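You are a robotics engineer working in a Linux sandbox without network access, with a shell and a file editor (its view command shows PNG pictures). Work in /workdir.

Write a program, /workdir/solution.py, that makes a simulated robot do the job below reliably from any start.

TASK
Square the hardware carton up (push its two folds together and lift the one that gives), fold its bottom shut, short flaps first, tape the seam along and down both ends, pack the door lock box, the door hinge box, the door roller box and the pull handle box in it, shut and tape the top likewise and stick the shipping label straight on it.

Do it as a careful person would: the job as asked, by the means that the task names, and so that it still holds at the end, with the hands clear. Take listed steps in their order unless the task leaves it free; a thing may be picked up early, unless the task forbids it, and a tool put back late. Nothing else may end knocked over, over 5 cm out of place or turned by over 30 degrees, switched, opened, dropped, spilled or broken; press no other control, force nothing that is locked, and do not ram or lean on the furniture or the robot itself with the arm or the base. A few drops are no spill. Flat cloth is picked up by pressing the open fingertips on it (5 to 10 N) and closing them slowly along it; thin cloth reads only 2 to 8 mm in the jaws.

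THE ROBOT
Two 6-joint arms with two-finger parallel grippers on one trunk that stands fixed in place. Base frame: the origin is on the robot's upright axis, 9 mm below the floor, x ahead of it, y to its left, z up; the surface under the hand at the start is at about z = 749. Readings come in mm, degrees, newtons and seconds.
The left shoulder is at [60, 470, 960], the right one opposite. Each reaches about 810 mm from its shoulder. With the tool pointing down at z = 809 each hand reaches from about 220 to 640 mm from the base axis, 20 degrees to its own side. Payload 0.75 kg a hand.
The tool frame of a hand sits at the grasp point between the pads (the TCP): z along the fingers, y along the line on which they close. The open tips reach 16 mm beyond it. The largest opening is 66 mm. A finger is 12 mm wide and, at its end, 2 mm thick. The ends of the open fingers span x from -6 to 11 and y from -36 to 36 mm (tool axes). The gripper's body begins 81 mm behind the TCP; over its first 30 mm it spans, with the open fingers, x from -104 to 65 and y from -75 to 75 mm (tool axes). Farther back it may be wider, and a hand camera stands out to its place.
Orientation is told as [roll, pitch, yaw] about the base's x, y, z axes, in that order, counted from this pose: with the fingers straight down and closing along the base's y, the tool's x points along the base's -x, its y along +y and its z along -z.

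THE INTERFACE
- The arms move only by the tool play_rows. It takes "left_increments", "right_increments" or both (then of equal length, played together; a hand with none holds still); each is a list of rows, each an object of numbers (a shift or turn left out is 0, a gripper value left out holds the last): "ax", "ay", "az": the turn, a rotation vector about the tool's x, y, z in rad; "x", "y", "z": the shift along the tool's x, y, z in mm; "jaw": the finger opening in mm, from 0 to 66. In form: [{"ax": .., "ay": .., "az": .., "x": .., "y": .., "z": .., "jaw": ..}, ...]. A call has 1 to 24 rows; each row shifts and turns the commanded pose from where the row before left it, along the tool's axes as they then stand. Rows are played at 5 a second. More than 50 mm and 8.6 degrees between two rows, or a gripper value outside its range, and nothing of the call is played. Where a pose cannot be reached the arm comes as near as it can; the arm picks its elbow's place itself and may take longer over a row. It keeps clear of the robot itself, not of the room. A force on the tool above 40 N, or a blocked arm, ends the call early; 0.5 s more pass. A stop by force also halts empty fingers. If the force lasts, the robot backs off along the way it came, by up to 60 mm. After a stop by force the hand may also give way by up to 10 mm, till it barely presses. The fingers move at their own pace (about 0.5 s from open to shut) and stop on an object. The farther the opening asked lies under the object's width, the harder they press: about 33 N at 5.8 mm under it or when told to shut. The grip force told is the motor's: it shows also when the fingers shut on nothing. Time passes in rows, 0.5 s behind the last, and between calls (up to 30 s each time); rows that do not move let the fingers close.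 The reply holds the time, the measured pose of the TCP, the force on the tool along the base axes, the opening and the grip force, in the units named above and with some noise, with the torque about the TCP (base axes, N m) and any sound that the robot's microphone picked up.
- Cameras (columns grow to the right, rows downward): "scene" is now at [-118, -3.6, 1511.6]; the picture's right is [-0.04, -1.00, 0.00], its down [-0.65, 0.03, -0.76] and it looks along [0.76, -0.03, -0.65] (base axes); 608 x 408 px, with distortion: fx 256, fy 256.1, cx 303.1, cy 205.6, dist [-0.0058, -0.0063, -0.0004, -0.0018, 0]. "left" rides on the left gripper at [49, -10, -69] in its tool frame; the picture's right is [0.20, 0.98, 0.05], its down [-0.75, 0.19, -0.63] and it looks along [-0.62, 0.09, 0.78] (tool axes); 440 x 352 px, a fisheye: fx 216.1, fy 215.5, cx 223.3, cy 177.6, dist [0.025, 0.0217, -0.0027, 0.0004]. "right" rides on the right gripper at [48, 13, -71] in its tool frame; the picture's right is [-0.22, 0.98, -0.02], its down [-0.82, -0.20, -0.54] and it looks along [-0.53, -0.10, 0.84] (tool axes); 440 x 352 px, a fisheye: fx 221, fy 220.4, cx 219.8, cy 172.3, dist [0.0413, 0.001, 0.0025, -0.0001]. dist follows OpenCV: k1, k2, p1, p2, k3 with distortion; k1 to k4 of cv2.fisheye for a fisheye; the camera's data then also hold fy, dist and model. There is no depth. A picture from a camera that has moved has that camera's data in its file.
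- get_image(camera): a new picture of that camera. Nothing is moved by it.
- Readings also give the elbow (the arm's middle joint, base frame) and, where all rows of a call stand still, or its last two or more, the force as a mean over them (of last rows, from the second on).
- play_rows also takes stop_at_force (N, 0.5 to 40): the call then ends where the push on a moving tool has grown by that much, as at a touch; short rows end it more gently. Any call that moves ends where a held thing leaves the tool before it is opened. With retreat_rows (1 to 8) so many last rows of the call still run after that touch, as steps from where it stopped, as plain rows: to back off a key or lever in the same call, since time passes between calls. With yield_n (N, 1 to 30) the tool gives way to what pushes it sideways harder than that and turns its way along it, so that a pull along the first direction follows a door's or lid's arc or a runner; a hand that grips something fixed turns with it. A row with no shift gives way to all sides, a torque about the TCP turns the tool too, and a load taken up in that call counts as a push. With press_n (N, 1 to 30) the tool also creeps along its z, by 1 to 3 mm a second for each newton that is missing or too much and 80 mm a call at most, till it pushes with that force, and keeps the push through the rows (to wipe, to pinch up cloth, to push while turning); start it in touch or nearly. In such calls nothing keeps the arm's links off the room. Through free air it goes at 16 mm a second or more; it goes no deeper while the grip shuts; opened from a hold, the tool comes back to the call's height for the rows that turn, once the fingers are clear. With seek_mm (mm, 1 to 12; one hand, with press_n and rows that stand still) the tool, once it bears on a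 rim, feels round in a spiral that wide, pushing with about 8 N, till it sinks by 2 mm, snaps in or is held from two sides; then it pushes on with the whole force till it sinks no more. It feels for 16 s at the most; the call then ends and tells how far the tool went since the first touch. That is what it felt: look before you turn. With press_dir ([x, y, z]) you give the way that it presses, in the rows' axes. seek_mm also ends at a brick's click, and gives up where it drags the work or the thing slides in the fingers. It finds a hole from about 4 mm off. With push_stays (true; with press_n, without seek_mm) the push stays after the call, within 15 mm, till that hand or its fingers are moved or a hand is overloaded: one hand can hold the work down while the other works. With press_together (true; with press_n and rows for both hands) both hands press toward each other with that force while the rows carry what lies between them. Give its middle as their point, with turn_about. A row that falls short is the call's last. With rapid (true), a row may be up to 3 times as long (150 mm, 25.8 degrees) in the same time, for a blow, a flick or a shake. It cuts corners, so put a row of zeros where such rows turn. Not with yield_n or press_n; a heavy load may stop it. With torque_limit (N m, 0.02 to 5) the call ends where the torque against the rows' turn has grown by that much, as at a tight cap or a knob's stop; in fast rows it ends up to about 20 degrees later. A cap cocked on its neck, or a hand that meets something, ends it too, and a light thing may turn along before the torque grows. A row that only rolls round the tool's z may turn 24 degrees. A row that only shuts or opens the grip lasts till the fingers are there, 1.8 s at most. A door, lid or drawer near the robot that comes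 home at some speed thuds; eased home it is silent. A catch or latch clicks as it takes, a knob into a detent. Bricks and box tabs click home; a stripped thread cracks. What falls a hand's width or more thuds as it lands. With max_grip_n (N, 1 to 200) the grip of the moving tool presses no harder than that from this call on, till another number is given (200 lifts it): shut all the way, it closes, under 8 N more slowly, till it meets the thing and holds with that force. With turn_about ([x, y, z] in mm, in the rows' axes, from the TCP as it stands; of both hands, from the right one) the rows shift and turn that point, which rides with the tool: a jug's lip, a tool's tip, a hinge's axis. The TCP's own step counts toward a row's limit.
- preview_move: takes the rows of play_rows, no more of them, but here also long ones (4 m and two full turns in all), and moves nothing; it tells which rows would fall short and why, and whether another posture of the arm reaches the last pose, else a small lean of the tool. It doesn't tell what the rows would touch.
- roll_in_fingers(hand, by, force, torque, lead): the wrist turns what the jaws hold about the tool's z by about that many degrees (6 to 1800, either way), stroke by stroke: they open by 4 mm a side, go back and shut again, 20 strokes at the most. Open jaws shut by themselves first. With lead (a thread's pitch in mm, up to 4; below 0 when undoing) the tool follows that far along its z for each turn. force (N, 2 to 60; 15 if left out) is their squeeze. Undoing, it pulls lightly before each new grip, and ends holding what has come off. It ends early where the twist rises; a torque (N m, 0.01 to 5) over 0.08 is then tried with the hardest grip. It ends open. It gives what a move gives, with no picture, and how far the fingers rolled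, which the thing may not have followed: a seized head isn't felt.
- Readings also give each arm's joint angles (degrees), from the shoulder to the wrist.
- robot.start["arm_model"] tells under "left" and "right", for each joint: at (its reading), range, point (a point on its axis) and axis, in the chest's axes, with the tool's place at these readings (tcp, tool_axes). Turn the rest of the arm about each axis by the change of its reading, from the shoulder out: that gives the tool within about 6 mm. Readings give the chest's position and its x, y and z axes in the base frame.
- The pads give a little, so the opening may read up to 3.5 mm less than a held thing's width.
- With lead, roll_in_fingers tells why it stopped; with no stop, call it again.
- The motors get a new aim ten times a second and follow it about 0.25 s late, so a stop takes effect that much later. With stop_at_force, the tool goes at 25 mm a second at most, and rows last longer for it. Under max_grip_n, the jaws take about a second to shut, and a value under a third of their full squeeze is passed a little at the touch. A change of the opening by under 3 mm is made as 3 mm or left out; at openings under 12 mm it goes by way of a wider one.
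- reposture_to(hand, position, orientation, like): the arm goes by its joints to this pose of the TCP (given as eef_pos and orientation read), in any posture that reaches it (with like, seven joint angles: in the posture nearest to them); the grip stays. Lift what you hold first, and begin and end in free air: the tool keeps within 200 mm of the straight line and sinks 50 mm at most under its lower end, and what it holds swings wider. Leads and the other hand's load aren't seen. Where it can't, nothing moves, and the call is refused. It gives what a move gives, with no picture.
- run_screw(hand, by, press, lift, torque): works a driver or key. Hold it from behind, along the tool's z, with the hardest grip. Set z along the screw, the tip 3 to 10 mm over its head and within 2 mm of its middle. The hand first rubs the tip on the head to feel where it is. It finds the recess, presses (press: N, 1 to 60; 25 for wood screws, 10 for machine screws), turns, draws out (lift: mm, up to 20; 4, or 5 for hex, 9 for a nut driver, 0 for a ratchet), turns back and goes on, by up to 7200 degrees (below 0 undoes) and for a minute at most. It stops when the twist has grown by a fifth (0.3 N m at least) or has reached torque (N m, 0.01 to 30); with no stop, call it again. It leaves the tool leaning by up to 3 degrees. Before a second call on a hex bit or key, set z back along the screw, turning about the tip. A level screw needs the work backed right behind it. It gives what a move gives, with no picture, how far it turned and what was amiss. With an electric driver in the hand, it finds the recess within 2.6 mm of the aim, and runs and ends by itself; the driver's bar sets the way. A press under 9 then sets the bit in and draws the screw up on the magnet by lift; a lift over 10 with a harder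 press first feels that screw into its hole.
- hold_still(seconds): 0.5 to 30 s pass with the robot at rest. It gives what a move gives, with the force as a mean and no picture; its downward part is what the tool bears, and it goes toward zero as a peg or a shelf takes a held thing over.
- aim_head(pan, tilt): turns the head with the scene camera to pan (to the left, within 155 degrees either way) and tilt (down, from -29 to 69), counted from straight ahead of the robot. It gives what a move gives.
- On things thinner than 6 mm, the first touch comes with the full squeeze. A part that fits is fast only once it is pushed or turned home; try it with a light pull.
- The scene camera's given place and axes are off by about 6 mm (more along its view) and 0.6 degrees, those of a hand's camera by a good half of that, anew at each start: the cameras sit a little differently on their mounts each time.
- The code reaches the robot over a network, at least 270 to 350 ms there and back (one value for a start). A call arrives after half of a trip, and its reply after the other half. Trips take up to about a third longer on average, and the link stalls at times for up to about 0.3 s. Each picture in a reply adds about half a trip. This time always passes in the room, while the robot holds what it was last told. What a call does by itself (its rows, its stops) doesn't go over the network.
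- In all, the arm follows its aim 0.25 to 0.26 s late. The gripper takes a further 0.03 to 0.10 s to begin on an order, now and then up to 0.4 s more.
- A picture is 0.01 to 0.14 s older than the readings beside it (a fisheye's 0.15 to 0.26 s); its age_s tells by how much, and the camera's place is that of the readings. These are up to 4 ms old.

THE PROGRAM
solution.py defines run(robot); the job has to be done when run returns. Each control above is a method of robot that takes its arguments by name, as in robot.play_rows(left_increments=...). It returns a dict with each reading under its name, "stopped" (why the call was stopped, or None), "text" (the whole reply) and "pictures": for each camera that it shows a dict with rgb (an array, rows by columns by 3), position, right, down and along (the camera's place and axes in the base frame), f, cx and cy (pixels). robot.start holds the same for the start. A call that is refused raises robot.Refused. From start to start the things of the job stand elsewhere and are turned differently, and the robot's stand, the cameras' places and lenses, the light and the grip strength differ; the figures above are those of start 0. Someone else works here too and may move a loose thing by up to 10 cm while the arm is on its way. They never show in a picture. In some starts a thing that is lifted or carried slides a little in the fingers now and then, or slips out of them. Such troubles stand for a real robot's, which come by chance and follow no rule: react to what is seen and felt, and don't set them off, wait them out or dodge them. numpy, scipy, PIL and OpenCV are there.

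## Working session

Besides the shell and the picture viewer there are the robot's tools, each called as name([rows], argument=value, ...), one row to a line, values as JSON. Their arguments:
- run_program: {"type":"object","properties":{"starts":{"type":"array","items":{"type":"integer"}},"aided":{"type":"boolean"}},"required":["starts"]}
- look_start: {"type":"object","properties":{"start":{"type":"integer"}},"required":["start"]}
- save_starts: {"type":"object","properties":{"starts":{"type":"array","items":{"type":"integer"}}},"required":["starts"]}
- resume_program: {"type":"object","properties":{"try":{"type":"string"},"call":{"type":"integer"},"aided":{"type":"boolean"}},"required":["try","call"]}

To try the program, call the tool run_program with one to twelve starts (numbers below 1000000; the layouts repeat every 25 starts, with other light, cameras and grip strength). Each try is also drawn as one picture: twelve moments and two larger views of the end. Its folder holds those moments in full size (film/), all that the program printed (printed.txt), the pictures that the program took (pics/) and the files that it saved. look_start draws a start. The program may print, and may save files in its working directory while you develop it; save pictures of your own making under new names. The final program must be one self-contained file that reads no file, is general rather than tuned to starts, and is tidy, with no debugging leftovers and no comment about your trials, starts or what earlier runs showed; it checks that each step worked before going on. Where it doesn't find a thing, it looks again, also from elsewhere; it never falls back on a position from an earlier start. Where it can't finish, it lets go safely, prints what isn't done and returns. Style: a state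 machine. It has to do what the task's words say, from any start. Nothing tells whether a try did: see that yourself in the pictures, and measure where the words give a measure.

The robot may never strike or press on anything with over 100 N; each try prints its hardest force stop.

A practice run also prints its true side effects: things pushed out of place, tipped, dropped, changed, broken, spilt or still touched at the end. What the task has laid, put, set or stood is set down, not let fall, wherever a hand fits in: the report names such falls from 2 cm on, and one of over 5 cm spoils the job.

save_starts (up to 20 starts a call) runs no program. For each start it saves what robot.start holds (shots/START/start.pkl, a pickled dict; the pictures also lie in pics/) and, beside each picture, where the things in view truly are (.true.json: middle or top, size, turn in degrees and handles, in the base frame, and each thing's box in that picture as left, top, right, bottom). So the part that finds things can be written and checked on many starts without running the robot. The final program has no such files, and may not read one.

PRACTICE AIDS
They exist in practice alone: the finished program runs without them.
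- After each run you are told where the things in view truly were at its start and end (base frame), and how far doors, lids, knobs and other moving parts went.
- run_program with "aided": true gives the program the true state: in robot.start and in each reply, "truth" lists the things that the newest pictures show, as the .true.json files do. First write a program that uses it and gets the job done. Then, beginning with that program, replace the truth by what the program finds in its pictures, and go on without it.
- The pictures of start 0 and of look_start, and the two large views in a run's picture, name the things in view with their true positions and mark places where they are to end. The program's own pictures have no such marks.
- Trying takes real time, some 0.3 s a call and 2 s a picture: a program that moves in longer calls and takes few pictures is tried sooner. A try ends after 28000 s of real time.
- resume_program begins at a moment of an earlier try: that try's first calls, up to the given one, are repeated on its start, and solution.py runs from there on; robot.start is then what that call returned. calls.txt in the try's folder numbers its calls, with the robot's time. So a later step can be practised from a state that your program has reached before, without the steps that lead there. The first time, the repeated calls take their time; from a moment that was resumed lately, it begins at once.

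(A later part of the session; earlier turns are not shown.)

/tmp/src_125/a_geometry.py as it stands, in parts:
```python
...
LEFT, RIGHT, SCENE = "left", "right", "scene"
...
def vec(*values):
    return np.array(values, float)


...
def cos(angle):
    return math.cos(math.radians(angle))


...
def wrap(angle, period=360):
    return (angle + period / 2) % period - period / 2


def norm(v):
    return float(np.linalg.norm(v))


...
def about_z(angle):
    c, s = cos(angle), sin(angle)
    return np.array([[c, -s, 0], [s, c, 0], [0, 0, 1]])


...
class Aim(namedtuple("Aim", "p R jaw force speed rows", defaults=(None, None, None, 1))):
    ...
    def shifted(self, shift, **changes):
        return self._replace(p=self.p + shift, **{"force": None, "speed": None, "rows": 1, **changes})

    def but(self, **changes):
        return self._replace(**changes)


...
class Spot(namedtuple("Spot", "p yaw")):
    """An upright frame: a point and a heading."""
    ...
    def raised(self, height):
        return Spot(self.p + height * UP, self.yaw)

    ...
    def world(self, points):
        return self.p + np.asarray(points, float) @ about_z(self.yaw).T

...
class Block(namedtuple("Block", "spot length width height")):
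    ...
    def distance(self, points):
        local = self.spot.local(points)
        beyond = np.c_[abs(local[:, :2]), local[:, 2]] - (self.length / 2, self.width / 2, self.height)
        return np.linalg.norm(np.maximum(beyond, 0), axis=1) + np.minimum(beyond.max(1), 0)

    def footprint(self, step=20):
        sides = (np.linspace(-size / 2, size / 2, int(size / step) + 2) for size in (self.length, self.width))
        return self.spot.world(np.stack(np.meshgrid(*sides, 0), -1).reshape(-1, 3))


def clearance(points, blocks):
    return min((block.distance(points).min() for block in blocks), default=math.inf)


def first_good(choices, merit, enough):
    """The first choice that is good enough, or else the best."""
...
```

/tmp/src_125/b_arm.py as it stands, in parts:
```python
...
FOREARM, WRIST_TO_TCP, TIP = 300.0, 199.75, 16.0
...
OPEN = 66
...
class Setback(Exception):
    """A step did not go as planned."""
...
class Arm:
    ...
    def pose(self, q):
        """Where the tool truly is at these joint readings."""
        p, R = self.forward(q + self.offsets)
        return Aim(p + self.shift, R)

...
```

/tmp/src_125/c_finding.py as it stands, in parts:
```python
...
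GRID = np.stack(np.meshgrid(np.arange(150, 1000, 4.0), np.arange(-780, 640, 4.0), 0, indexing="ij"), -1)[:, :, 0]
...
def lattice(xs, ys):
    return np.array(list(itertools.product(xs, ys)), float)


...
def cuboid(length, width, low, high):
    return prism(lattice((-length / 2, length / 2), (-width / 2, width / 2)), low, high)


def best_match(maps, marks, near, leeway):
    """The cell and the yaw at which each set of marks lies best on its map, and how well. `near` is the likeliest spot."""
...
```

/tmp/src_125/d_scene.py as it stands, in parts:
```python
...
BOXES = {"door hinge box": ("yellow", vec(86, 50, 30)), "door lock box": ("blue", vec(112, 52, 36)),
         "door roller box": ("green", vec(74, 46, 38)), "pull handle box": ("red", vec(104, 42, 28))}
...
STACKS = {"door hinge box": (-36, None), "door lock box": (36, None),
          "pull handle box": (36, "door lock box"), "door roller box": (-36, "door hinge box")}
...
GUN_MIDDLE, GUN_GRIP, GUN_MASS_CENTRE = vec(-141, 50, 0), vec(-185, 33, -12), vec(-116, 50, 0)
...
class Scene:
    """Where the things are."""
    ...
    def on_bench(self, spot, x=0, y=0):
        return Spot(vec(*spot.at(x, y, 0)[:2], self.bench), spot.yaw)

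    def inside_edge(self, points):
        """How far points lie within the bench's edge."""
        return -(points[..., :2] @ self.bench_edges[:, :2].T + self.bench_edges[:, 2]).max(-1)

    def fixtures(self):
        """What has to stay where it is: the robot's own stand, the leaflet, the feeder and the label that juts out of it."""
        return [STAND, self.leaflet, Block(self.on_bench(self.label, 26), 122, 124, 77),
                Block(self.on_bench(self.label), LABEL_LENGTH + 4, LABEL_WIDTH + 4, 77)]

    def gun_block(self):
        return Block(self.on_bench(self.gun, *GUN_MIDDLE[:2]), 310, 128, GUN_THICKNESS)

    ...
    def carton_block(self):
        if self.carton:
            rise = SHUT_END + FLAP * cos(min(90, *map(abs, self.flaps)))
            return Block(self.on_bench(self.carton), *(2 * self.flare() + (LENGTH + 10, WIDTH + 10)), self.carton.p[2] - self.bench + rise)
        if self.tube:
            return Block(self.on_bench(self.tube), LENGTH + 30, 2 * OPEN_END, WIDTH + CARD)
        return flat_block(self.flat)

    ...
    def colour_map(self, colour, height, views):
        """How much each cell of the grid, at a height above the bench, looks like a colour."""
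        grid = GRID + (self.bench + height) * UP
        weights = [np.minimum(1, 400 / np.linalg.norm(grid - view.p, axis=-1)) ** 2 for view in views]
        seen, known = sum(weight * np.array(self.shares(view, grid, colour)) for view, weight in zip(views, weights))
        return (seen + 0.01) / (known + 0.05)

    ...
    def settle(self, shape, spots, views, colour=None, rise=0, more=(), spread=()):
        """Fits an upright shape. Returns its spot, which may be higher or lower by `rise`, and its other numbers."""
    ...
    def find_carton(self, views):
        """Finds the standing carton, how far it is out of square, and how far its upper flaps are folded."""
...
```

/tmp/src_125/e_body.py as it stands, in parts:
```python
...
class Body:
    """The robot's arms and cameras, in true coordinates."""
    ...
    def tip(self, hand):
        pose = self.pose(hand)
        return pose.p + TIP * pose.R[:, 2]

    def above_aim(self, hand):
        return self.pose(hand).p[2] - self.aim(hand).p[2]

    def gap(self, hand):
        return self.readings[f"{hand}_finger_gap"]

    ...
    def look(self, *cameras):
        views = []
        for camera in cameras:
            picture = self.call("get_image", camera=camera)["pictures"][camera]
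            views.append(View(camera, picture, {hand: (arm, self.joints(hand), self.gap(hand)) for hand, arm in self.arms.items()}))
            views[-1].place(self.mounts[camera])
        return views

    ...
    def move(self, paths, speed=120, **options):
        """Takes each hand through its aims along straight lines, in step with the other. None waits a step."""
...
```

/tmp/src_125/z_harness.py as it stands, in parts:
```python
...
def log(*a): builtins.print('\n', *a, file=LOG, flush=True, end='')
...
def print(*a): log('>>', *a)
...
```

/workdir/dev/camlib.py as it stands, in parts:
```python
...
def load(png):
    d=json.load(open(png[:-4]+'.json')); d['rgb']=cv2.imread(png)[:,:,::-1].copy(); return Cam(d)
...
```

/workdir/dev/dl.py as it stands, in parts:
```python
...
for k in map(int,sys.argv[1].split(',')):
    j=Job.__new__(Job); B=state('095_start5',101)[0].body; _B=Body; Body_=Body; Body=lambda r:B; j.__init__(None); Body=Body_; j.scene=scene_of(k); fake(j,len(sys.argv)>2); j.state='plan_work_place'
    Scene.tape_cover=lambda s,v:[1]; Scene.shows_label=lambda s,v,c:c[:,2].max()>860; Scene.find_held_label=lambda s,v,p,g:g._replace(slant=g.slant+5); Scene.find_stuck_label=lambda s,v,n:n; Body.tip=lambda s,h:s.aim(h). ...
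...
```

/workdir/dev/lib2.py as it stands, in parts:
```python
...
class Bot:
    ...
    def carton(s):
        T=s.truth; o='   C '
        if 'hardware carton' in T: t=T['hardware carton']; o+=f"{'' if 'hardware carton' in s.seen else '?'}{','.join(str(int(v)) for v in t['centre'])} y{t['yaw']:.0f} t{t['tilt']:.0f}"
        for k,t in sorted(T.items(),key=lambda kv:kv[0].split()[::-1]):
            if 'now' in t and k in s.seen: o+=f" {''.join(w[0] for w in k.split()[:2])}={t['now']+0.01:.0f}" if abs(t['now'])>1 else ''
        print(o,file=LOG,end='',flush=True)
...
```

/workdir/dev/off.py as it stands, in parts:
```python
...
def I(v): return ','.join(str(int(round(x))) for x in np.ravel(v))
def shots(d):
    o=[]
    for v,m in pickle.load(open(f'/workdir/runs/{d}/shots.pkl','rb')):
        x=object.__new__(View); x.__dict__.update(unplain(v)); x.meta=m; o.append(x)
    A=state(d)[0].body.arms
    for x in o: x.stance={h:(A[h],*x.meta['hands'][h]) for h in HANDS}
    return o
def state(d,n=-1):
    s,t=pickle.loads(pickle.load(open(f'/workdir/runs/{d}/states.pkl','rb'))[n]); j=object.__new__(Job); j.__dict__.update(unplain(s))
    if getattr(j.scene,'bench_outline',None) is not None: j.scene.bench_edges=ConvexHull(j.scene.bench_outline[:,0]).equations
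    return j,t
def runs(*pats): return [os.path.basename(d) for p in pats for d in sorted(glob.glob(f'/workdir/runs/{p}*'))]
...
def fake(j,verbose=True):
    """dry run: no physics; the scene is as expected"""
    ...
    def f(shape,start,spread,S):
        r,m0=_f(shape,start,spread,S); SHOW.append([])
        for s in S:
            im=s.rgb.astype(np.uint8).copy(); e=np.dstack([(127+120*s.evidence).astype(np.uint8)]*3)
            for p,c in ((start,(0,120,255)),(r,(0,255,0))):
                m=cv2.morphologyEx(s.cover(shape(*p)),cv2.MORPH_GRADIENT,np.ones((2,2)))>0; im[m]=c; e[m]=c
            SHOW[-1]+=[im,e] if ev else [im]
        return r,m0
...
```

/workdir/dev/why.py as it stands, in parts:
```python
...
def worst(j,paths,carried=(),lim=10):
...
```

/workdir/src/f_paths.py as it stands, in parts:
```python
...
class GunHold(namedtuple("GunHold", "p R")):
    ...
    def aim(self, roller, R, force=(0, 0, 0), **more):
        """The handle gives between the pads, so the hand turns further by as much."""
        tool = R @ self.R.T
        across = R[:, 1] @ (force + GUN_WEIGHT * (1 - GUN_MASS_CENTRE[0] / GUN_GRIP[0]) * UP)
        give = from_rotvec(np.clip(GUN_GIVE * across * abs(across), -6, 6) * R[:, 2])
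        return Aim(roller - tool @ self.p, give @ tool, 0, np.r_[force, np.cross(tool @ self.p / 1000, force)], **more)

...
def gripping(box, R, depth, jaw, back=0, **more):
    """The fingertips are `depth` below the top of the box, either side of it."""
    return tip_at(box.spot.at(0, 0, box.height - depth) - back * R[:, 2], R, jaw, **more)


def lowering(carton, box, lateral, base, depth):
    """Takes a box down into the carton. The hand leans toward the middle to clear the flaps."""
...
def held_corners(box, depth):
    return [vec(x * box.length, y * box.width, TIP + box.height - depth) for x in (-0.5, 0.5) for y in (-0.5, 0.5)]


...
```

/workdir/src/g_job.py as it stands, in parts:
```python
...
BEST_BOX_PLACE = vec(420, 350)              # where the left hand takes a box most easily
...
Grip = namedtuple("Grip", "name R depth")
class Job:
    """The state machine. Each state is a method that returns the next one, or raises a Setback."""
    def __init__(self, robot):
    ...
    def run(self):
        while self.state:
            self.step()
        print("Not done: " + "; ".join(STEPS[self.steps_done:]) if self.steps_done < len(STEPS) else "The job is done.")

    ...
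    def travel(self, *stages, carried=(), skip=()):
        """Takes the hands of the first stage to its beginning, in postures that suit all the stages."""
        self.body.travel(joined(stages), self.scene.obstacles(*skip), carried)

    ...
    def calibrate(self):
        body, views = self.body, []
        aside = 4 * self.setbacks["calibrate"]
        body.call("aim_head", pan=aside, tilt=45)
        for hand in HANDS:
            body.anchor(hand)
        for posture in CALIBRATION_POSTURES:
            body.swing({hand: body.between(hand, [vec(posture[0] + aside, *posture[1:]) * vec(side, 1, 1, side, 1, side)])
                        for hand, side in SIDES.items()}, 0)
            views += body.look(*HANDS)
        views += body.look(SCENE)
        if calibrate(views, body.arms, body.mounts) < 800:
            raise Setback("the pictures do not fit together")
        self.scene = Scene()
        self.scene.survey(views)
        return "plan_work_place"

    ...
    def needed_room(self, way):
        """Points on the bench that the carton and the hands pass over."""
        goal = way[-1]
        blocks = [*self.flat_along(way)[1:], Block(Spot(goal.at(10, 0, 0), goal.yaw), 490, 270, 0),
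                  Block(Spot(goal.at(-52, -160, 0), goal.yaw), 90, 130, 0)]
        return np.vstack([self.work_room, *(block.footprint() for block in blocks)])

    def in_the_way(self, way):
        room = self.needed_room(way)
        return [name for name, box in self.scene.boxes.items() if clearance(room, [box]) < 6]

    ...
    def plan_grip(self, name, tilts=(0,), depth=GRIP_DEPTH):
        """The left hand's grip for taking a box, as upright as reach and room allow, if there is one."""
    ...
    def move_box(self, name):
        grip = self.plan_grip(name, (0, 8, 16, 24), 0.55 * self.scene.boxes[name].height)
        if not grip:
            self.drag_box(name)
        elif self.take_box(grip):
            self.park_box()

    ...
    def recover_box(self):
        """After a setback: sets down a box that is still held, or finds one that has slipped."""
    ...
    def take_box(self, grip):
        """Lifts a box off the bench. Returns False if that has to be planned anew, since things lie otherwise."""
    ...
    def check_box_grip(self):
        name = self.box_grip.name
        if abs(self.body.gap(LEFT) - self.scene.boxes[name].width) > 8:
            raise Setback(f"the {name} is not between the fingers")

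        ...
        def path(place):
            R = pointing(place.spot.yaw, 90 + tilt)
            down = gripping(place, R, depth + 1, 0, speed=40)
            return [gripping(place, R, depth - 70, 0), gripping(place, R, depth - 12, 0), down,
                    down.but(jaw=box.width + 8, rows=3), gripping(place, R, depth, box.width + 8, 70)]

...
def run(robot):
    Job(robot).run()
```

View /workdir/v/a.png

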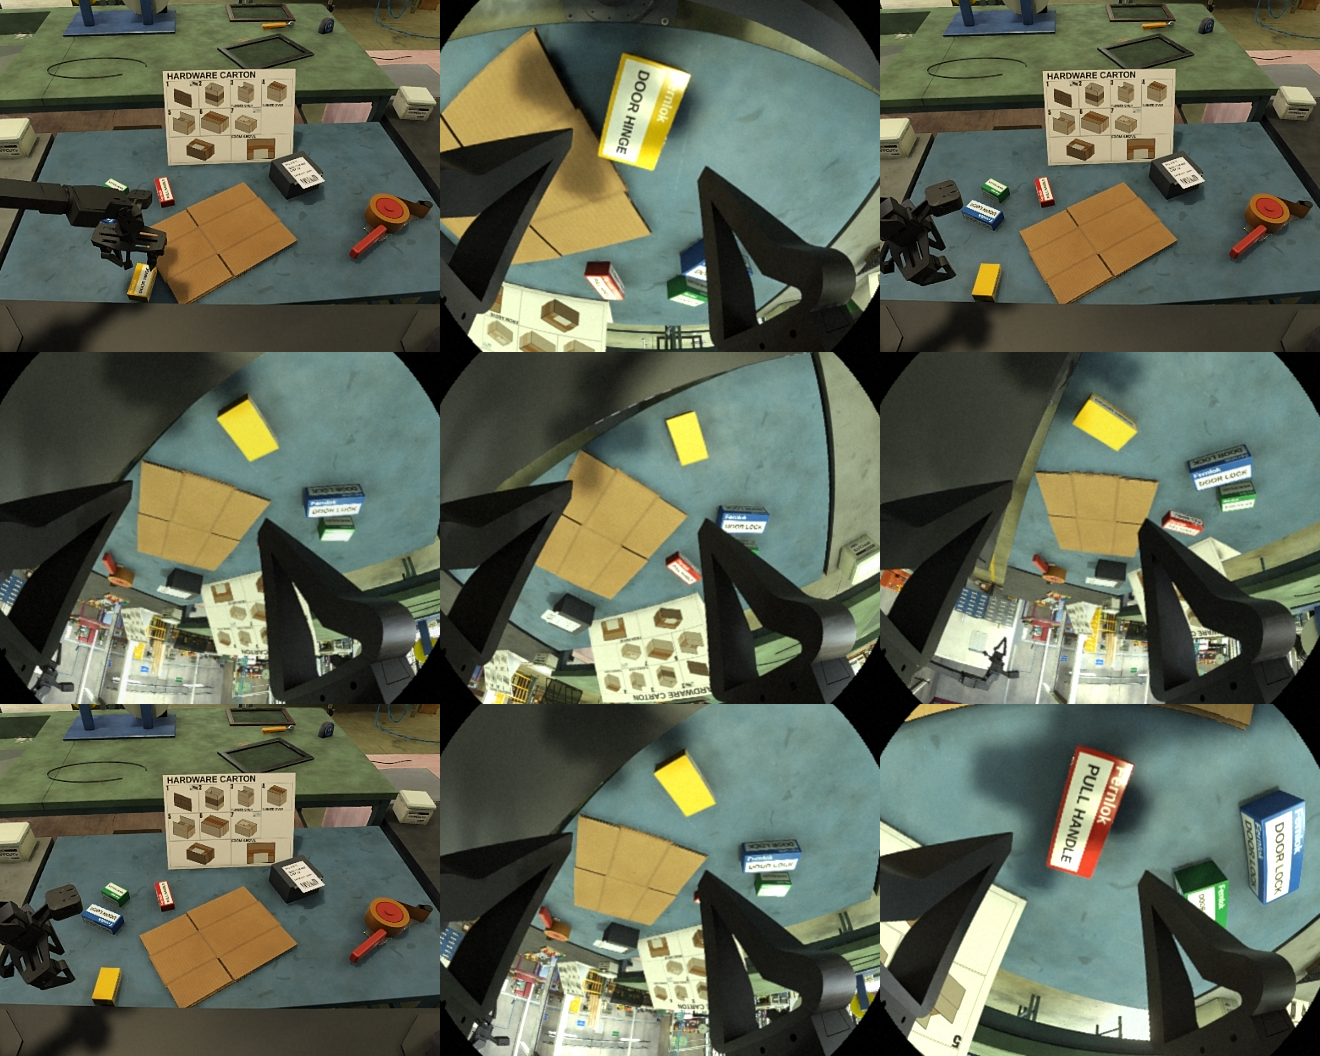

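```bash
cd /workdir && grep -h -B1 "left the tool" runs/1[012]*/log.txt | grep -v Setback | grep -E "\[(hinge|lock|roller|handle)" | grep STOP | sed -E 's/ f-?[0-9,-]+//; s/STOP stopped in//; s/\(left hand\).*tool//; s/; the comm[a-z ]*//' | cut -c1-150 | sort -u -k3 | head -50; ./sb 126_start122 pack 8 22 220 | cut -c1-220
```

```text
 #333 |l 271,78,835 |r 456,-12,812 e1,-1,4   row 24 (right hand): the held thing left the toolC 365,21,790 y149 w88   lt=141  [roller 326,4,792 y-31 t
 #271 |l 294,34,842 |r 480,-55,819 e2,0,4 g25.4   row 24 (right hand): the held thing left the toolC 388,-21,797 y149 w87   lt=136  [roller 353,-43,79
 #355 |l 294,36,841 |r 481,-54,819 e3,-2,6   row 24 (right hand): the held thing left the tool=140  [roller 354,-41,803 y-31 t4]
 #379 |l 296,49,828 |r 485,-38,805 e3,0,4   row 24 (right hand): the held thing left the toolC 392,-6,784 y150 w87   lt=143  [lock 391,39,755 y-28 t3]
 #301 |l 323,291,938 e-28,293,-22 dq67   row 4 [handle 334,287,750 y-44 t0]
 #64 |l 341,293,822 e3,-2,3 g10.3   row 6 [handle 339,296,750 y-110 t0]
 #295 |l 368,276,835 e3,1,3 g9.8   row 6 [handle 369,278,761 y91 t0]
 #55 |l 436,389,830   row 12 [hinge 436,385,760 y2 t0]
 #333 |l 477,271,979 e109,261,24 dq29   row 10 <<heard: thud>>  [handle 482,335,744 y-21 t0]
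 #290 |l 577,362,839 e3,3,1   row 6 [lock 572,358,763 y-89 t0]
 #74 |l 598,12,781 e22,-17,-36 dq12 g16.3   row 4 [roller 610,-1,755 y46 t0]
 #292 |l 603,338,850 e244,339,-117 dq54   row 1 [roller 602,338,763 y141 t0]
 #85 |l 649,84,782 e22,-15,-43 dq11   row 3 [hinge 675,87,764 y-86 t0]
 #287 |l 437,394,830 g52.0 [hinge 435,392,831 y0 t1]
 #288 |l 360,-10,966 e-3,-4,-1 f14,-21,2 g52.0 [hinge 360,-10,969 y-32 t12] (sr119) {carton 1,0 0° s0 -7,-29,3,-23}
 #291 |l 345,-34,787 e0,-2,3 g52.0 [hinge 343,-34,790 y-32 t14]
 #292 |l 344,-31,772 g52.0 [hinge 343,-31,775 y-32 t13]
 #293 |l 362,-6,968 [hinge 341,-33,768 y-33 t0]
 == pack @293 t=679
 #294 |l 400,496,838 (sl121) {box 0,3 1°}
 #297 |l 401,497,782 e1,2,14 g66.0 STOP stopped in row 7 (left hand): the force on the tool passed its limit at 44 N (the readings are from after the [lock 364,544,763 y-1 t0]
 #298 |l 402,497,782
 #299 |l 404,497,824 e4,0,2
 #300 |l 402,497,905 e2,0,3
 #301 |l 348,492,961 e1,0,3
 #303 |r 369,-288,1011
 #304 |r 367,-314,1043
 #305 |r 363,-333,1114 e-2,0,-2
 #306 |r 314,-343,1142
 == pack @307 t=703
 #308 |l 397,495,836 (sl123) {box -1,4 1°}
 == pack @310 t=705
 #311 |l 366,549,836 e3,0,-2 (sl125) {box 0,4 1°}
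 #314 |l 363,548,766 g54.4
 #315 |l 363,547,836 g54.4 [lock 365,544,833 y-1 t0]
 #316 |l 357,-6,977 e-3,-3,-3 f12,-19,0 g54.4 [lock 359,-9,976 y-32 t12]
 #317 |l 358,-8,961 e-3,-3,-7 f14,-22,0 g54.4 [lock 360,-10,960 y-32 t11] (sr127) {carton 0,0 1° s0 6,-29,3,-23}
 #320 |l 378,22,793 g54.4 [lock 380,20,792 y-32 t14]
 #321 |l 376,25,778 e-1,3,-3 g54.4 [lock 378,23,777 y-32 t15]
 #322 |l 362,-4,966 [lock 380,25,771 y-30 t0]
 == pack @322 t=732
 #323 |l 579,361,828 e1,5,-1 (sl129) {box 2,3 -0°}
 #326 |l 577,359,759 e-1,3,0 g43.5 [handle 575,357,759 y0 t0]
```

```bash
cd /workdir && cat > dev/bx.py <<'E'
"""scores of box searches in recorded runs"""
exec(open('/workdir/dev/off.py').read())
def cases(r):
    V=shots(r); S=pickle.load(open(f'/workdir/runs/{r}/states.pkl','rb')); ns=sorted(n for n in S if n>0)
    for i in range(len(V)-1):
        a,b=V[i],V[i+1]
        if a.camera==SCENE and b.camera==LEFT and a.meta['state'] in('make_room','pack') and (i+2==len(V) or V[i+2].camera==SCENE):
            j,_=state(r,max(n for n in ns if n<=a.meta['n'])); T=b.meta['truth']; tip=b.arm.pose(b.q).p
            name=min(BOXES,key=lambda n:norm(vec(*T[n]['centre'])[:2]-tip[:2])); t=T[name]
            yield i,j,name,[a,b],Spot(vec(*t['centre'][:2],j.scene.bench),t['yaw'])
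E
cat > /tmp/a.py <<'E'
exec(open('/workdir/dev/bx.py').read())
def sc(s,name,views,near):
    colour,size=BOXES[name]; along=np.linspace(-0.4,0.4,7)*size[0]; o=[]
    for marks in ([(colour,size[2],lattice(along,size[1]*vec(.27,.38))),("white",size[2],lattice(along,size[1]*vec(-.33,.02)))],
                  [(colour,size[2],lattice(along,size[1]*vec(.27,.38))),(colour,size[2],lattice(along,size[1]*vec(-.33,.02)))]):
        free=s.inside_edge(GRID)>-20
        if not near:
            for b in (s.gun_block(),s.carton_block(),s.leaflet): free&=b.distance(GRID.reshape(-1,3)).reshape(free.shape)>=0
        c,y,v=best_match([free*s.colour_map(c,h,views) for c,h,_ in marks],[m[2] for m in marks],near or Spot(None,0),180); o.append(f"{I(GRID[c][:2])}:{v:.2f}")
    return ' '.join(o)
def ag(s,name,views,near):
    b=s.boxes[name]; o=[]
    for d in ((b.length,b.width,b.height),(b.length,b.height,b.width)):
        s.settle(lambda:[cuboid(d[0],d[1],0,d[2])],[near],views); o.append(s.agreement)
    return f"{o[0]:.2f}/{o[1]:.2f}"
r='126_start111'; V=shots(r); j,_=state(r,75); n='door hinge box'
for k in ((29,30),(31,32),(33,34),(104,105)): print(k,sc(j.scene,n,[V[i] for i in k],Spot(vec(262,170,j.scene.bench),0)),ag(j.scene,n,[V[i] for i in k],Spot(vec(262,257,j.scene.bench),-4)))
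j,_=state(r,259); print(sc(j.scene,n,V[106:109],None))
j,_=state(r,49)
for n in BOXES: print(n,sc(j.scene,n,V[:27],None),ag(j.scene,n,sorted(V[:27],key=lambda v:norm(v.p-j.scene.boxes[n].spot.p))[:7],j.scene.boxes[n].spot))
for r in ('126_start119','126_start121'):
    for i,j,n,v,t in cases(r): print(i,n.split()[1],I(t.p[:2]),sc(j.scene,n,v,t),ag(j.scene,n,v,t))
E
python3 /tmp/a.py
```

```text
(29, 30) 266,264:0.26 254,256:0.84 0.89/0.78
(31, 32) 302,252:0.29 254,252:0.84 0.95/0.77
(33, 34) 258,268:0.31 258,256:0.84 0.94/0.81
(104, 105) 302,288:0.15 258,252:0.84 0.90/0.79
678,-136:0.40 266,248:0.97
door hinge box 266,172:0.71 278,180:0.36 0.85/0.65
door lock box 462,320:0.76 454,316:0.31 0.72/0.64
door roller box 554,300:0.81 542,296:0.36 0.76/0.69
pull handle box 558,152:0.81 546,156:0.43 0.80/0.75
27 lock 630,218 622,216:0.88 622,224:0.49 0.85/0.57
29 hinge 448,242 446,240:0.85 438,232:0.58 0.86/0.67
31 lock 697,153 694,152:0.83 654,160:0.53 0.46/0.46
33 lock 669,249 666,252:0.76 634,252:0.49 0.61/0.54
35 lock 669,249 666,248:0.87 658,256:0.49 0.80/0.70
37 lock 364,426 362,428:0.91 362,436:0.55 0.74/0.63
102 hinge 448,242 446,240:0.93 454,240:0.53 0.93/0.76
106 lock 364,426 362,428:0.88 362,416:0.48 0.75/0.62
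110 handle 491,377 490,376:0.93 482,376:0.51 0.85/0.68
114 roller 602,334 598,336:0.87 598,344:0.45 0.93/0.86
116 roller 602,338 598,340:0.92 578,344:0.57 0.94/0.88
118 roller 602,338 598,340:0.94 606,340:0.48 0.94/0.85
27 lock 631,263 634,268:0.80 638,276:0.40 0.86/0.72
29 lock 538,320 546,332:0.81 538,336:0.40 0.72/0.64
31 handle 278,240 278,240:0.84 274,228:0.45 0.62/0.55
33 handle 328,286 330,284:0.83 342,284:0.42 0.83/0.73
35 roller 596,14 594,16:0.86 586,20:0.58 0.71/0.71
37 roller 571,43 578,32:0.82 586,48:0.43 0.68/0.78
39 roller 571,43 582,48:0.87 566,40:0.42 0.69/0.75
41 roller 519,132 530,136:0.83 514,128:0.47 0.73/0.77
43 roller 519,132 522,136:0.75 530,136:0.40 0.76/0.83
45 roller 501,422 506,432:0.81 506,424:0.44 0.61/0.70
110 hinge 413,372 410,372:0.94 414,360:0.53 0.83/0.71
114 lock 538,320 538,324:0.77 538,336:0.38 0.80/0.72
118 handle 328,286 334,284:0.78 342,284:0.42 0.91/0.83
120 handle 334,287 334,288:0.89 334,300:0.45 0.96/0.88
122 handle 334,287 338,288:0.78 350,268:0.42 0.92/0.84
126 roller 501,422 506,432:0.83 510,428:0.38 0.74/0.89
```

```bash
cd /workdir && sed -i -E 's/self\.search\(("[a-z ]+"), marks,/self.search(\1, [marks],/' src/d_scene.py && ./ed d <<'E'
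# The boxes go in in this order, in two stacks...
STACK_X, BOX_WEIGHT, CARTON_WEIGHT = -30, 3.5, 1.0
=>
STACK_X, STACK_Y = -30, 36                              # where the two stacks of boxes stand in the carton
BOX_WEIGHT, CARTON_WEIGHT = 3.5, 1.0
====
    def search(self, name, marks, views, near=None, leeway=180, avoid=()):
        """The rough spot of a thing, and the views that show it best. Marks are (colour, height, points)."""
=>
    def search(self, name, looks, views, near=None, leeway=180, avoid=()):
        """The rough spot of a thing, and the views that show it best.

        It has one of several looks. Each is a list of marks: (colour, height, points).
        """
====
        maps = [free * self.colour_map(colour, height, views) for colour, height, _ in marks]
        cell, yaw, score = best_match(maps, [points for *_, points in marks], near or Spot(None, 0), leeway)
=>
        matches = []
        for marks in looks:
            maps = [free * self.colour_map(colour, height, views) for colour, height, _ in marks]
            matches.append((marks, *best_match(maps, [points for *_, points in marks], near or Spot(None, 0), leeway)))
        marks, cell, yaw, score = max(matches, key=lambda match: match[-1])
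====
    def find_box(self, name, views, near=None):...
        known = self.boxes
=>
    def find_box(self, name, views, near=None):
        """A box is white with a band of its colour, but for its bottom, which is of that colour all over."""
        colour, size = BOXES[name]
        band, rest = (lattice(np.linspace(-0.4, 0.4, 7), across) * size[:2] for across in ((0.27, 0.38), (-0.33, 0.02)))
        looks = [[(colour, size[2], band), (face, size[2], rest)] for face in ("white", colour)]
        avoid = [self.gun_block(), self.leaflet] + ([] if near else [self.carton_block()])
        spot, views = self.search(name, looks, views, near, avoid=avoid)
        known = self.boxes
====
[spot.raised(base)], views,
=>
[spot], views,
E
./ed f <<'E'
for lateral, _ in STACKS.values())]
=>
for lateral in (-STACK_Y, STACK_Y))]
E
./ed g <<'E'
MOST_VISITS, MOST_SETBACKS = 14, 4 
=>
MOST_VISITS, MOST_SETBACKS = 20, 4 
====
        self.visits, self.setbacks = Counter(), Counter()
        self.steps_done, self.packed = 0, []
=>
        self.visits, self.setbacks, self.parkings = Counter(), Counter(), Counter()
        self.steps_done, self.packed = 0, []
        self.stacks = {-STACK_Y: 0, STACK_Y: 0}                 # how high the boxes lie on either side of the seam
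====
        boxes = self.scene.boxes
        names = self.in_the_way(self.flat_way) + [name for name in boxes if not self.plan_grip(name)]
=>
        boxes = self.scene.boxes
        names = [name for name in self.in_the_way(self.flat_way) if self.parkings[name] < 2]
        names += [name for name in boxes if not self.plan_grip(name)]
====
        box = scene.boxes[name]
        jaw = min(OPEN, box.width + 16)
        self.travel({LEFT: [gripping(box, R, depth, OPEN, 70), gripping(box, R, depth, jaw)]})
=>
        box = scene.boxes[name]
        self.travel({LEFT: [gripping(box, R, depth, OPEN, back) for back in (70, 0)]})
====
        R = about_z(wrap(seen.spot.yaw - box.spot.yaw, 180)) @ R
=>
        R, jaw = about_z(wrap(seen.spot.yaw - box.spot.yaw, 180)) @ R, min(OPEN, seen.width + 16)
====
        self.box_grip = Grip(name, R, depth)
=>
        if abs(body.gap(LEFT) - seen.height) < 4:       # it lies on its side
            scene.boxes[name], depth = seen._replace(width=seen.height, height=seen.width), depth + seen.width - seen.height
        self.box_grip = Grip(name, R, depth)
====
            return norm(place.spot.p[:2] - BEST_BOX_PLACE) / 8 - min(gap, 40)...
        place = first_good(places
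=>
            crowding = max(0, 20 - gap) + 20 * max(0, 10 - gap) + 4 * max(0, 22 - clearance(room, [place]))
            return crowding + norm(place.spot.p[:2] - BEST_BOX_PLACE) / 8 + 15 * cos(place.spot.yaw)

        places = sorted((box._replace(spot=Spot(vec(x, y, scene.bench), yaw)) for x in range(300, 610, 20)
                         for y in range(250, 560, 20) for yaw in (-90, -45, 0, 45)), key=cost)
        place = first_good(places
====
        scene.boxes[name] = place
=>
        scene.boxes[name] = place
        self.parkings[name] += 1
====
        if len(self.packed) == len(STACKS):
=>
        if len(self.packed) == len(BOXES):
====
        name = next(name for name in STACKS if name not in self.packed)...
        return "pack"

    # ---- the label
=>
        name = next(name for name in BOXES if name not in self.packed)
        grip = self.plan_grip(name)
        if not grip:
            self.move_box(name)
        elif self.take_box(grip):
            self.stow_box()
        return "pack"

    def stow_box(self):
        """Sets the held box on the lower of the two stacks in the carton."""
        body, scene, (name, _, depth) = self.body, self.scene, self.box_grip
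        box, lateral = scene.boxes[name], min(self.stacks, key=self.stacks.get)
        base = self.stacks[lateral]
        self.travel({LEFT: lowering(scene.carton, box, lateral, base, depth)}, carried=held_corners(box, depth), skip=[name])
        *path, down = lowering(scene.find_carton(body.look(SCENE, RIGHT)), box, lateral, base, depth)
        body.move({LEFT: path}, 90)
        body.arms[LEFT].load = None
        body.move({LEFT: [down.but(rows=4)]})
        self.check_box_grip()
        if body.above_aim(LEFT) > 15:
            raise Setback(f"the {name} does not go down into the carton")
        self.note_packed(name)
        jaw = min(OPEN, body.gap(LEFT) + 9)
        body.move({LEFT: [down.but(jaw=jaw, rows=4), down.shifted(-30 * down.R[:, 2], jaw=jaw, speed=50),
                          *(aim.but(jaw=jaw) for aim in path[1::-1])]})

    def note_packed(self, name):
        scene, lateral = self.scene, min(self.stacks, key=self.stacks.get)
        scene.boxes[name] = scene.boxes[name]._replace(spot=scene.on_bench(scene.carton, STACK_X, lateral))
        self.stacks[lateral] += scene.boxes[name].height
        self.packed.append(name)
        self.box_grip = None

    # ---- the label
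====
    def pack(self):
        body, scene = self.body, self.scene
=>
    def pack(self):
====
                self.packed.append(self.fallen)
=>
                self.note_packed(self.fallen)
E
./mk; grep -n "STACKS" src/*.py dev/dl.py; sed -n 8,9p dev/dl.py | cut -c190-420; sed -n 22,30p dev/dl.py | cut -c195-500
```

```text
src/d_scene.py:13:STACKS = {"door hinge box": (-36, None), "door lock box": (36, None),
src/g_job.py:606:        if len(self.packed) == len(STACKS):
src/g_job.py:609:        name = next(name for name in STACKS if name not in self.packed)
src/g_job.py:614:            box, (lateral, below) = scene.boxes[name], STACKS[name]

kle.dump(s,open('{f}','wb'))"''')
ace'
y.tip=lambda s,h:s.aim(h).p+TIP*s.aim(h).R[:,2]

t=builtins.print
abel_grip and tuple(j.label_grip[:3]),j.drags,{s:w for s,w in j.worst.items() if w[0]<3 or w[1]>20 or w[2]<(5 if s!='take_label' else -20)},[m for m in dict.fromkeys(msgs) if 'degrees off' not in m and 'is done' not in m],f"{time.time()-t0:.0f}s",flush=True)Traceback (most recent call last):
  File "/workdir/./ed", line 10, in <module>
    assert s.count(a)==1,(s.count(a),a); s=s.replace(a,b)
           ^^^^^^^^^^^^^
AssertionError: (0, '# The boxes go in in this order, in two stacks...\nSTACK_X, BOX_WEIGHT, CARTON_WEIGHT = -30, 3.5, 1.0')
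Traceback (most recent call last):
  File "/workdir/./ed", line 10, in <module>
    assert s.count(a)==1,(s.count(a),a); s=s.replace(a,b)
           ^^^^^^^^^^^^^
AssertionError: (0, '            return norm(place.spot.p[:2] - BEST_BOX_PLACE) / 8 - min(gap, 40)...\n        place = first_good(places')
```

```bash
cd /workdir && cat ed
```

```text
#!/usr/bin/env python3
"""ed FILE <<< 'old\n=>\nnew\n====\nold...'"""
import sys,glob
f=glob.glob(f'/workdir/src/{sys.argv[1]}_*.py')[0] if len(sys.argv[1])<3 else sys.argv[1]; s=open(f).read()
for blk in sys.stdin.read().rstrip('\n').split('\n====\n'):
    a,b=(blk+'\n').split('\n=>\n'); b=b[:-1]
    if '\n...\n' in a:
        h,t=a.split('\n...\n'); assert s.count(h)==1,(s.count(h),h); i=s.index(h); j=s.index(t,i+len(h))+len(t); s=s[:i]+b+s[j:]
    else:
        assert s.count(a)==1,(s.count(a),a); s=s.replace(a,b)
open(f,'w').write(s)
```

```bash
cd /workdir && ./ed d <<'E'
# The boxes go in in this order, in two stacks
...
STACK_X, BOX_WEIGHT, CARTON_WEIGHT = -30, 3.5, 1.0
=>
STACK_X, STACK_Y = -30, 36                              # where the two stacks of boxes stand in the carton
BOX_WEIGHT, CARTON_WEIGHT = 3.5, 1.0
====
    def search(self, name, marks, views, near=None, leeway=180, avoid=()):
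        """The rough spot of a thing, and the views that show it best. Marks are (colour, height, points)."""
=>
    def search(self, name, looks, views, near=None, leeway=180, avoid=()):
        """The rough spot of a thing, and the views that show it best.

        It has one of several looks. Each is a list of marks: (colour, height, points).
        """
====
        maps = [free * self.colour_map(colour, height, views) for colour, height, _ in marks]
        cell, yaw, score = best_match(maps, [points for *_, points in marks], near or Spot(None, 0), leeway)
=>
        matches = []
        for marks in looks:
            maps = [free * self.colour_map(colour, height, views) for colour, height, _ in marks]
            matches.append((marks, *best_match(maps, [points for *_, points in marks], near or Spot(None, 0), leeway)))
        marks, cell, yaw, score = max(matches, key=lambda match: match[-1])
====
    def find_box(self, name, views, near=None):
...
        known = self.boxes
=>
    def find_box(self, name, views, near=None):
        """A box is white with a band of its colour, but for its bottom, which is of that colour all over."""
        colour, size = BOXES[name]
        band, rest = (lattice(np.linspace(-0.4, 0.4, 7), across) * size[:2] for across in ((0.27, 0.38), (-0.33, 0.02)))
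        looks = [[(colour, size[2], band), (face, size[2], rest)] for face in ("white", colour)]
        avoid = [self.gun_block(), self.leaflet] + ([] if near else [self.carton_block()])
        spot, views = self.search(name, looks, views, near, avoid=avoid)
        known = self.boxes
====
[spot.raised(base)], views,
=>
[spot], views,
E
./ed g <<'E'
MOST_VISITS, MOST_SETBACKS = 14, 4 
=>
MOST_VISITS, MOST_SETBACKS = 20, 4 
====
        self.visits, self.setbacks = Counter(), Counter()
        self.steps_done, self.packed = 0, []
=>
        self.visits, self.setbacks, self.parkings = Counter(), Counter(), Counter()
        self.steps_done, self.packed = 0, []
        self.stacks = {-STACK_Y: 0, STACK_Y: 0}                 # how high the boxes lie on either side of the seam
====
        boxes = self.scene.boxes
        names = self.in_the_way(self.flat_way) + [name for name in boxes if not self.plan_grip(name)]
=>
        boxes = self.scene.boxes
        names = [name for name in self.in_the_way(self.flat_way) if self.parkings[name] < 2]
        names += [name for name in boxes if not self.plan_grip(name)]
====
        box = scene.boxes[name]
        jaw = min(OPEN, box.width + 16)
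        self.travel({LEFT: [gripping(box, R, depth, OPEN, 70), gripping(box, R, depth, jaw)]})
=>
        box = scene.boxes[name]
        self.travel({LEFT: [gripping(box, R, depth, OPEN, back) for back in (70, 0)]})
====
        R = about_z(wrap(seen.spot.yaw - box.spot.yaw, 180)) @ R
=>
        R, jaw = about_z(wrap(seen.spot.yaw - box.spot.yaw, 180)) @ R, min(OPEN, seen.width + 16)
====
        self.box_grip = Grip(name, R, depth)
=>
        if abs(body.gap(LEFT) - seen.height) < 4:       # it lies on its side
            scene.boxes[name], depth = seen._replace(width=seen.height, height=seen.width), depth + seen.width - seen.height
        self.box_grip = Grip(name, R, depth)
====
            return norm(place.spot.p[:2] - BEST_BOX_PLACE) / 8 - min(gap, 40)
...
        place = first_good(places
=>
            crowding = max(0, 20 - gap) + 20 * max(0, 10 - gap) + 4 * max(0, 22 - clearance(room, [place]))
            return crowding + norm(place.spot.p[:2] - BEST_BOX_PLACE) / 8 + 15 * cos(place.spot.yaw)

        places = sorted((box._replace(spot=Spot(vec(x, y, scene.bench), yaw)) for x in range(300, 610, 20)
                         for y in range(250, 560, 20) for yaw in (-90, -45, 0, 45)), key=cost)
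        place = first_good(places
====
        scene.boxes[name] = place
=>
        scene.boxes[name] = place
        self.parkings[name] += 1
====
    def pack(self):
...
    # ---- the label
=>
    def pack(self):
        self.recover_box()
        if len(self.packed) == len(BOXES):
            self.steps_done += 1
            return "fold_short_flaps"
        name = next(name for name in BOXES if name not in self.packed)
        grip = self.plan_grip(name)
        if not grip:
            self.move_box(name)
        elif self.take_box(grip):
            self.stow_box()
        return "pack"

    def stow_box(self):
        """Sets the held box on the lower of the two stacks in the carton."""
        body, scene, (name, _, depth) = self.body, self.scene, self.box_grip
        box, lateral = scene.boxes[name], min(self.stacks, key=self.stacks.get)
        base = self.stacks[lateral]
        self.travel({LEFT: lowering(scene.carton, box, lateral, base, depth)}, carried=held_corners(box, depth), skip=[name])
        *path, down = lowering(scene.find_carton(body.look(SCENE, RIGHT)), box, lateral, base, depth)
        body.move({LEFT: path}, 90)
        body.arms[LEFT].load = None
        body.move({LEFT: [down.but(rows=4)]})
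        self.check_box_grip()
        if body.above_aim(LEFT) > 15:
            raise Setback(f"the {name} does not go down into the carton")
        self.note_packed(name)
        jaw = min(OPEN, body.gap(LEFT) + 9)
        body.move({LEFT: [down.but(jaw=jaw, rows=4), down.shifted(-30 * down.R[:, 2], jaw=jaw, speed=50),
                          *(aim.but(jaw=jaw) for aim in path[1::-1])]})

    def note_packed(self, name):
        scene, lateral = self.scene, min(self.stacks, key=self.stacks.get)
        scene.boxes[name] = scene.boxes[name]._replace(spot=scene.on_bench(scene.carton, STACK_X, lateral))
        self.stacks[lateral] += scene.boxes[name].height
        self.packed.append(name)
        self.box_grip = None

    # ---- the label
====
                self.packed.append(self.fallen)
=>
                self.note_packed(self.fallen)
E
./mk; grep -n "STACKS" src/*.py
```

```text
(no output)
```

```bash
cd /workdir && cat > /tmp/a.py <<'E'
exec(open('/workdir/dev/off.py').read())
S={}
for r in runs('1'):
    try:
        if '== calib' not in open(f'runs/{r}/log.txt').read(): continue
        ns=sorted(n for n in pickle.load(open(f'runs/{r}/states.pkl','rb')) if n>0); s=state(r,ns[0])[0].scene
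        if s.flat and s.gun and s.label and len(s.boxes)==4 and s.bench_edges is not None: S[int(r.split('start')[1])]=s
    except Exception as e: pass
pickle.dump(S,open('dev/scenes.pkl','wb')); print(len(S))
for k in sorted(S,key=lambda k:(k%25,k)):
    s=S[k]; f=lambda p:I([*p.p[:2],p.yaw]); ye=max(y for y in range(0,800,5) if s.inside_edge(vec(450,y,0))>0)
    print(k%25,k,'F',f(s.flat),'L',f(s.label),'G',f(s.gun_block().spot),'P',f(s.leaflet.spot),'e',ye)
E
python3 /tmp/a.py
```

```text
43
0 0 F 418,60,-56 L 465,-205,12 G 442,-377,-11 P 799,93,-87 e 635
0 25 F 417,60,-56 L 465,-205,12 G 441,-377,-10 P 797,92,-88 e 635
0 75 F 417,60,-56 L 465,-205,12 G 443,-377,-11 P 798,92,-88 e 635
1 1 F 424,-53,-95 L 521,-309,-19 G 491,-507,32 P 843,-47,-95 e 525
1 26 F 423,-54,-95 L 520,-310,-19 G 490,-507,31 P 841,-50,-95 e 525
1 101 F 424,-53,-95 L 521,-310,-19 G 489,-504,32 P 842,-49,-95 e 525
2 52 F 358,-152,-70 L 567,-304,-1 G 353,-510,5 P 787,-183,-95 e 465
2 102 F 359,-152,-70 L 567,-303,-1 G 354,-509,5 P 789,-182,-95 e 470
3 3 F 511,83,-83 L 599,-155,-10 G 430,-349,50 P 828,97,-93 e 635
3 28 F 513,83,-83 L 601,-154,-10 G 431,-348,50 P 832,99,-93 e 635
3 78 F 513,83,-83 L 600,-154,-10 G 431,-348,50 P 830,99,-93 e 635
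4 29 F 408,-122,-117 L 566,-313,20 G 546,-506,28 P 811,-102,-95 e 525
4 104 F 410,-123,-116 L 567,-314,19 G 547,-506,29 P 811,-103,-95 e 525
5 105 F 405,58,-115 L 549,-230,-17 G 476,-421,-26 P 808,-39,-90 e 610
6 106 F 408,-127,-89 L 609,-393,-3 G 407,-579,35 P 821,-185,-93 e 450
7 57 F 402,-58,-86 L 640,-331,2 G 591,-496,12 P 875,-135,-85 e 525
8 83 F 392,82,-97 L 564,-187,-33 G 408,-386,-11 P 800,-7,-92 e 605
9 59 F 466,-40,-101 L 374,-277,-15 G 416,-463,9 P 695,-169,-105 e 575
10 85 F 388,-40,-117 L 454,-316,29 G 372,-504,-42 P 726,-165,-97 e 510
11 61 F 406,-9,-58 L 589,-264,25 G 444,-470,-53 P 794,-49,-86 e 550
11 111 F 406,-10,-58 L 589,-265,25 G 443,-471,-52 P 796,-48,-86 e 550
12 12 F 374,28,-176 L 498,-287,22 G 452,-478,-24 P 741,-105,-96 e 565
12 37 F 374,28,-176 L 498,-287,22 G 452,-481,-22 P 739,-106,-96 e 560
12 87 F 374,28,-176 L 498,-286,22 G 453,-479,-22 P 739,-103,-96 e 565
13 63 F 445,-48,-99 L 586,-340,5 G 496,-487,-51 P 857,-75,-86 e 510
14 64 F 396,52,-85 L 583,-217,7 G 434,-419,-14 P 805,13,-90 e 635
15 65 F 405,-91,-93 L 639,-220,-8 G 552,-478,82 P 853,-50,-91 e 515
16 66 F 356,16,-112 L 460,-270,2 G 377,-431,16 P 734,-81,-102 e 590
16 116 F 355,14,-112 L 459,-270,3 G 376,-430,16 P 734,-81,-102 e 590
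17 92 F 360,-26,-99 L 537,-191,-4 G 432,-449,8 P 755,-56,-92 e 570
18 93 F 317,-76,-92 L 587,-271,7 G 558,-484,-73 P 766,-61,-84 e 545
19 69 F 476,-41,-106 L 564,-294,-34 G 467,-497,-51 P 805,-122,-94 e 545
19 119 F 476,-41,-105 L 564,-293,-34 G 470,-495,-51 P 805,-123,-93 e 545
20 20 F 377,82,-100 L 478,-175,11 G 420,-370,50 P 766,49,-86 e 635
20 95 F 378,82,-100 L 478,-174,11 G 421,-370,50 P 766,49,-87 e 635
21 21 F 317,-19,-93 L 525,-312,-15 G 368,-508,-3 P 756,-105,-94 e 530
21 121 F 318,-20,-93 L 525,-312,-16 G 369,-508,-3 P 756,-105,-94 e 530
22 22 F 384,1,-112 L 492,-265,0 G 439,-492,-44 P 751,-80,-92 e 570
22 122 F 384,2,-112 L 492,-265,0 G 437,-493,-44 P 750,-80,-92 e 570
23 23 F 473,48,-88 L 630,-136,-4 G 626,-311,-42 P 830,181,-81 e 635
23 123 F 474,48,-88 L 630,-136,-4 G 626,-309,-43 P 831,183,-81 e 635
24 24 F 441,0,-78 L 607,-246,34 G 448,-488,23 P 825,-40,-88 e 570
24 124 F 442,0,-78 L 607,-247,33 G 448,-488,23 P 825,-39,-88 e 570
```

```bash
cd /workdir && cat > dev/mc.py <<'E'
"""dry runs on perturbed layouts: mc.py from to [step] [v]; seeds below 25 are the real layouts"""
exec(open('/workdir/dev/off.py').read())
import builtins,traceback
S={k%25:s for k,s in pickle.load(open('/workdir/dev/scenes.pkl','rb')).items()}
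def scene_of(seed):
    R=np.random.default_rng(seed); b=S.get(seed%25,S[6])
    if seed<25: return copy.deepcopy(b)
    J=lambda p,d,a:Spot(p.p+D+vec(*R.uniform(-d,d,2),0),p.yaw+R.uniform(-a,a))
    ok=lambda b,o,m=3:clearance(b.footprint(10),o)>m
    while True:
        s=copy.deepcopy(b); D=vec(*R.uniform(-15,15,2),0); s.bench_edges[:,2]-=s.bench_edges[:,:2]@D[:2]
        s.flat=J(s.flat,35,18); s.label=J(s.label,30,12); s.leaflet=s.leaflet._replace(spot=J(s.leaflet.spot,15,3))
        g=J(Spot(s.gun.world(GUN_MIDDLE),s.gun.yaw),30,25); s.gun=Spot(g.world(-GUN_MIDDLE),g.yaw); F=s.fixtures()[1:3]
        if ok(s.carton_block(),F+[s.gun_block()],5) and ok(s.gun_block(),F,0) and ok(F[1],F[:1]) and s.inside_edge(s.carton_block().footprint()).min()>-45: break
    old,s.boxes=s.boxes,{}
    for n,o in zip(old,R.permutation(list(old))):
        for i in range(9999):
            x=old[n]._replace(spot=J(old[o].spot,40+i/20,180))
            if ok(x,F+[s.carton_block(),s.gun_block(),*s.boxes.values()],10) and s.inside_edge(x.footprint()).min()>5 and x.spot.p[0]>255: break
        s.boxes[n]=x
    return s
_drag=Job.drag_box; B0=state('095_start5',101)[0].body; Body_=Body; _slide=Job.slide_flat
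def slide(j):
    if j.intr is None: j.intr=round(clearance(j.needed_room(j.flat_way),j.scene.boxes.values()))
    return _slide(j)
Job.slide_flat=slide
def job_of(k,verbose=False):
    global Body
    j=Job.__new__(Job); B=copy.deepcopy(B0); Body=lambda r:B; j.__init__(None); Body=Body_; j.scene=scene_of(k); fake(j,verbose); j.state='plan_work_place'; j.intr=None
    class Any(float):
        __lt__=__gt__=lambda s,o:(o in(17,28))
        __sub__=lambda s,o:5
    Body.gap=lambda s,h:Any(1)
    Scene.tape_cover=lambda s,v:[1]; Scene.shows_label=lambda s,v,c:c[:,2].max()>860; Scene.find_held_label=lambda s,v,p,g:g._replace(slant=g.slant+5); Scene.find_stuck_label=lambda s,v,n:n; Body.tip=lambda s,h:s.aim(h).p+TIP*s.aim(h).R[:,2]
    j.drags=[]; Job.drag_box=lambda s,n:(a:=s.scene.boxes[n].spot.p,_drag(s,n),s.drags.append(I(a[:2])+'>'+I(s.scene.boxes[n].spot.p[:2])))
    Job.withdraw=lambda s,h:0; Job.check_box_grip=lambda s:0
    return j
if sys.argv[0].endswith('mc.py'):
  for k in (range(*map(int,sys.argv[1].split(':'))) if ':' in sys.argv[1] else map(int,sys.argv[1].split(','))):
    v=len(sys.argv)>2; j=job_of(k,v); msgs=[]; print=(lambda *a:msgs.append(' '.join(map(str,a)))) if not v else builtins.print; t0=time.time()
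    try: j.run()
    except Exception: msgs.append('CRASH '+traceback.format_exc()[-260:].replace('\n','/'))
    print=builtins.print
    print(k,f"park{j.visits['make_room']-1} drag{len(j.drags)} in{j.intr}",{s:w for s,w in j.worst.items() if w[0]<0 or w[1]>20 or w[2]<(0 if s!='take_label' else -20)},[m[:400] for m in dict.fromkeys(msgs) if 'degrees off' not in m and 'is done' not in m],f"{time.time()-t0:.0f}s",flush=True)
E
export OMP_NUM_THREADS=1; (timeout 560 python3 dev/mc.py 0:25:2 > /tmp/m0.txt 2>&1 &) ; timeout 560 python3 dev/mc.py 1:25:2 > /tmp/m1.txt 2>&1; sleep 15; sort -n /tmp/m0.txt /tmp/m1.txt | cut -c1-300
```

```text
0 park2 drag0 in54 {} [] 36s
1 park2 drag1 in13 {} [] 16s
2 park4 drag1 in19 {} [] 18s
3 park1 drag0 in26 {} [] 36s
4 park2 drag0 in58 {} [] 13s
5 park3 drag1 in43 {} [] 15s
6 park2 drag0 in6 {} [] 12s
7 park1 drag0 in7 {} [] 12s
8 park1 drag0 in20 {} [] 30s
9 park3 drag1 in27 {'turn_over': [17, 9, -2], 'spread_flaps': [23, 11, -2]} [] 21s
10 park3 drag0 in8 {} [] 23s
11 park2 drag0 in10 {} [] 15s
12 park4 drag1 in26 {} [] 39s
13 park5 drag2 in8 {} [] 11s
14 park2 drag0 in30 {} [] 15s
15 park5 drag3 in43 {} [] 15s
16 park3 drag0 in31 {} [] 27s
17 park3 drag0 in32 {} [] 35s
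19 park2 drag0 in24 {} [] 13s
21 park3 drag1 in10 {} [] 15s
23 park2 drag1 in35 {} [] 18s
```

```bash
cd /workdir && tail -4 /tmp/m0.txt; export OMP_NUM_THREADS=1; python3 dev/mc.py 25:125:2 > /tmp/m0.txt 2>&1 & cd /workdir; OMP_NUM_THREADS=1 python3 dev/mc.py 26:125:2 > /tmp/m1.txt 2>&1; wait; echo done
```

```text
18 park5 drag1 in60 {} [] 32s
20 park2 drag0 in30 {'fold_short_flaps': [0, 11, -2]} [] 30s
22 park6 drag2 in26 {} [] 30s
24 park3 drag0 in37 {} [] 15s
Still running in the background as job /tmp/bash_jobs.1000/d13ebc80e716 (pid 21520).
```

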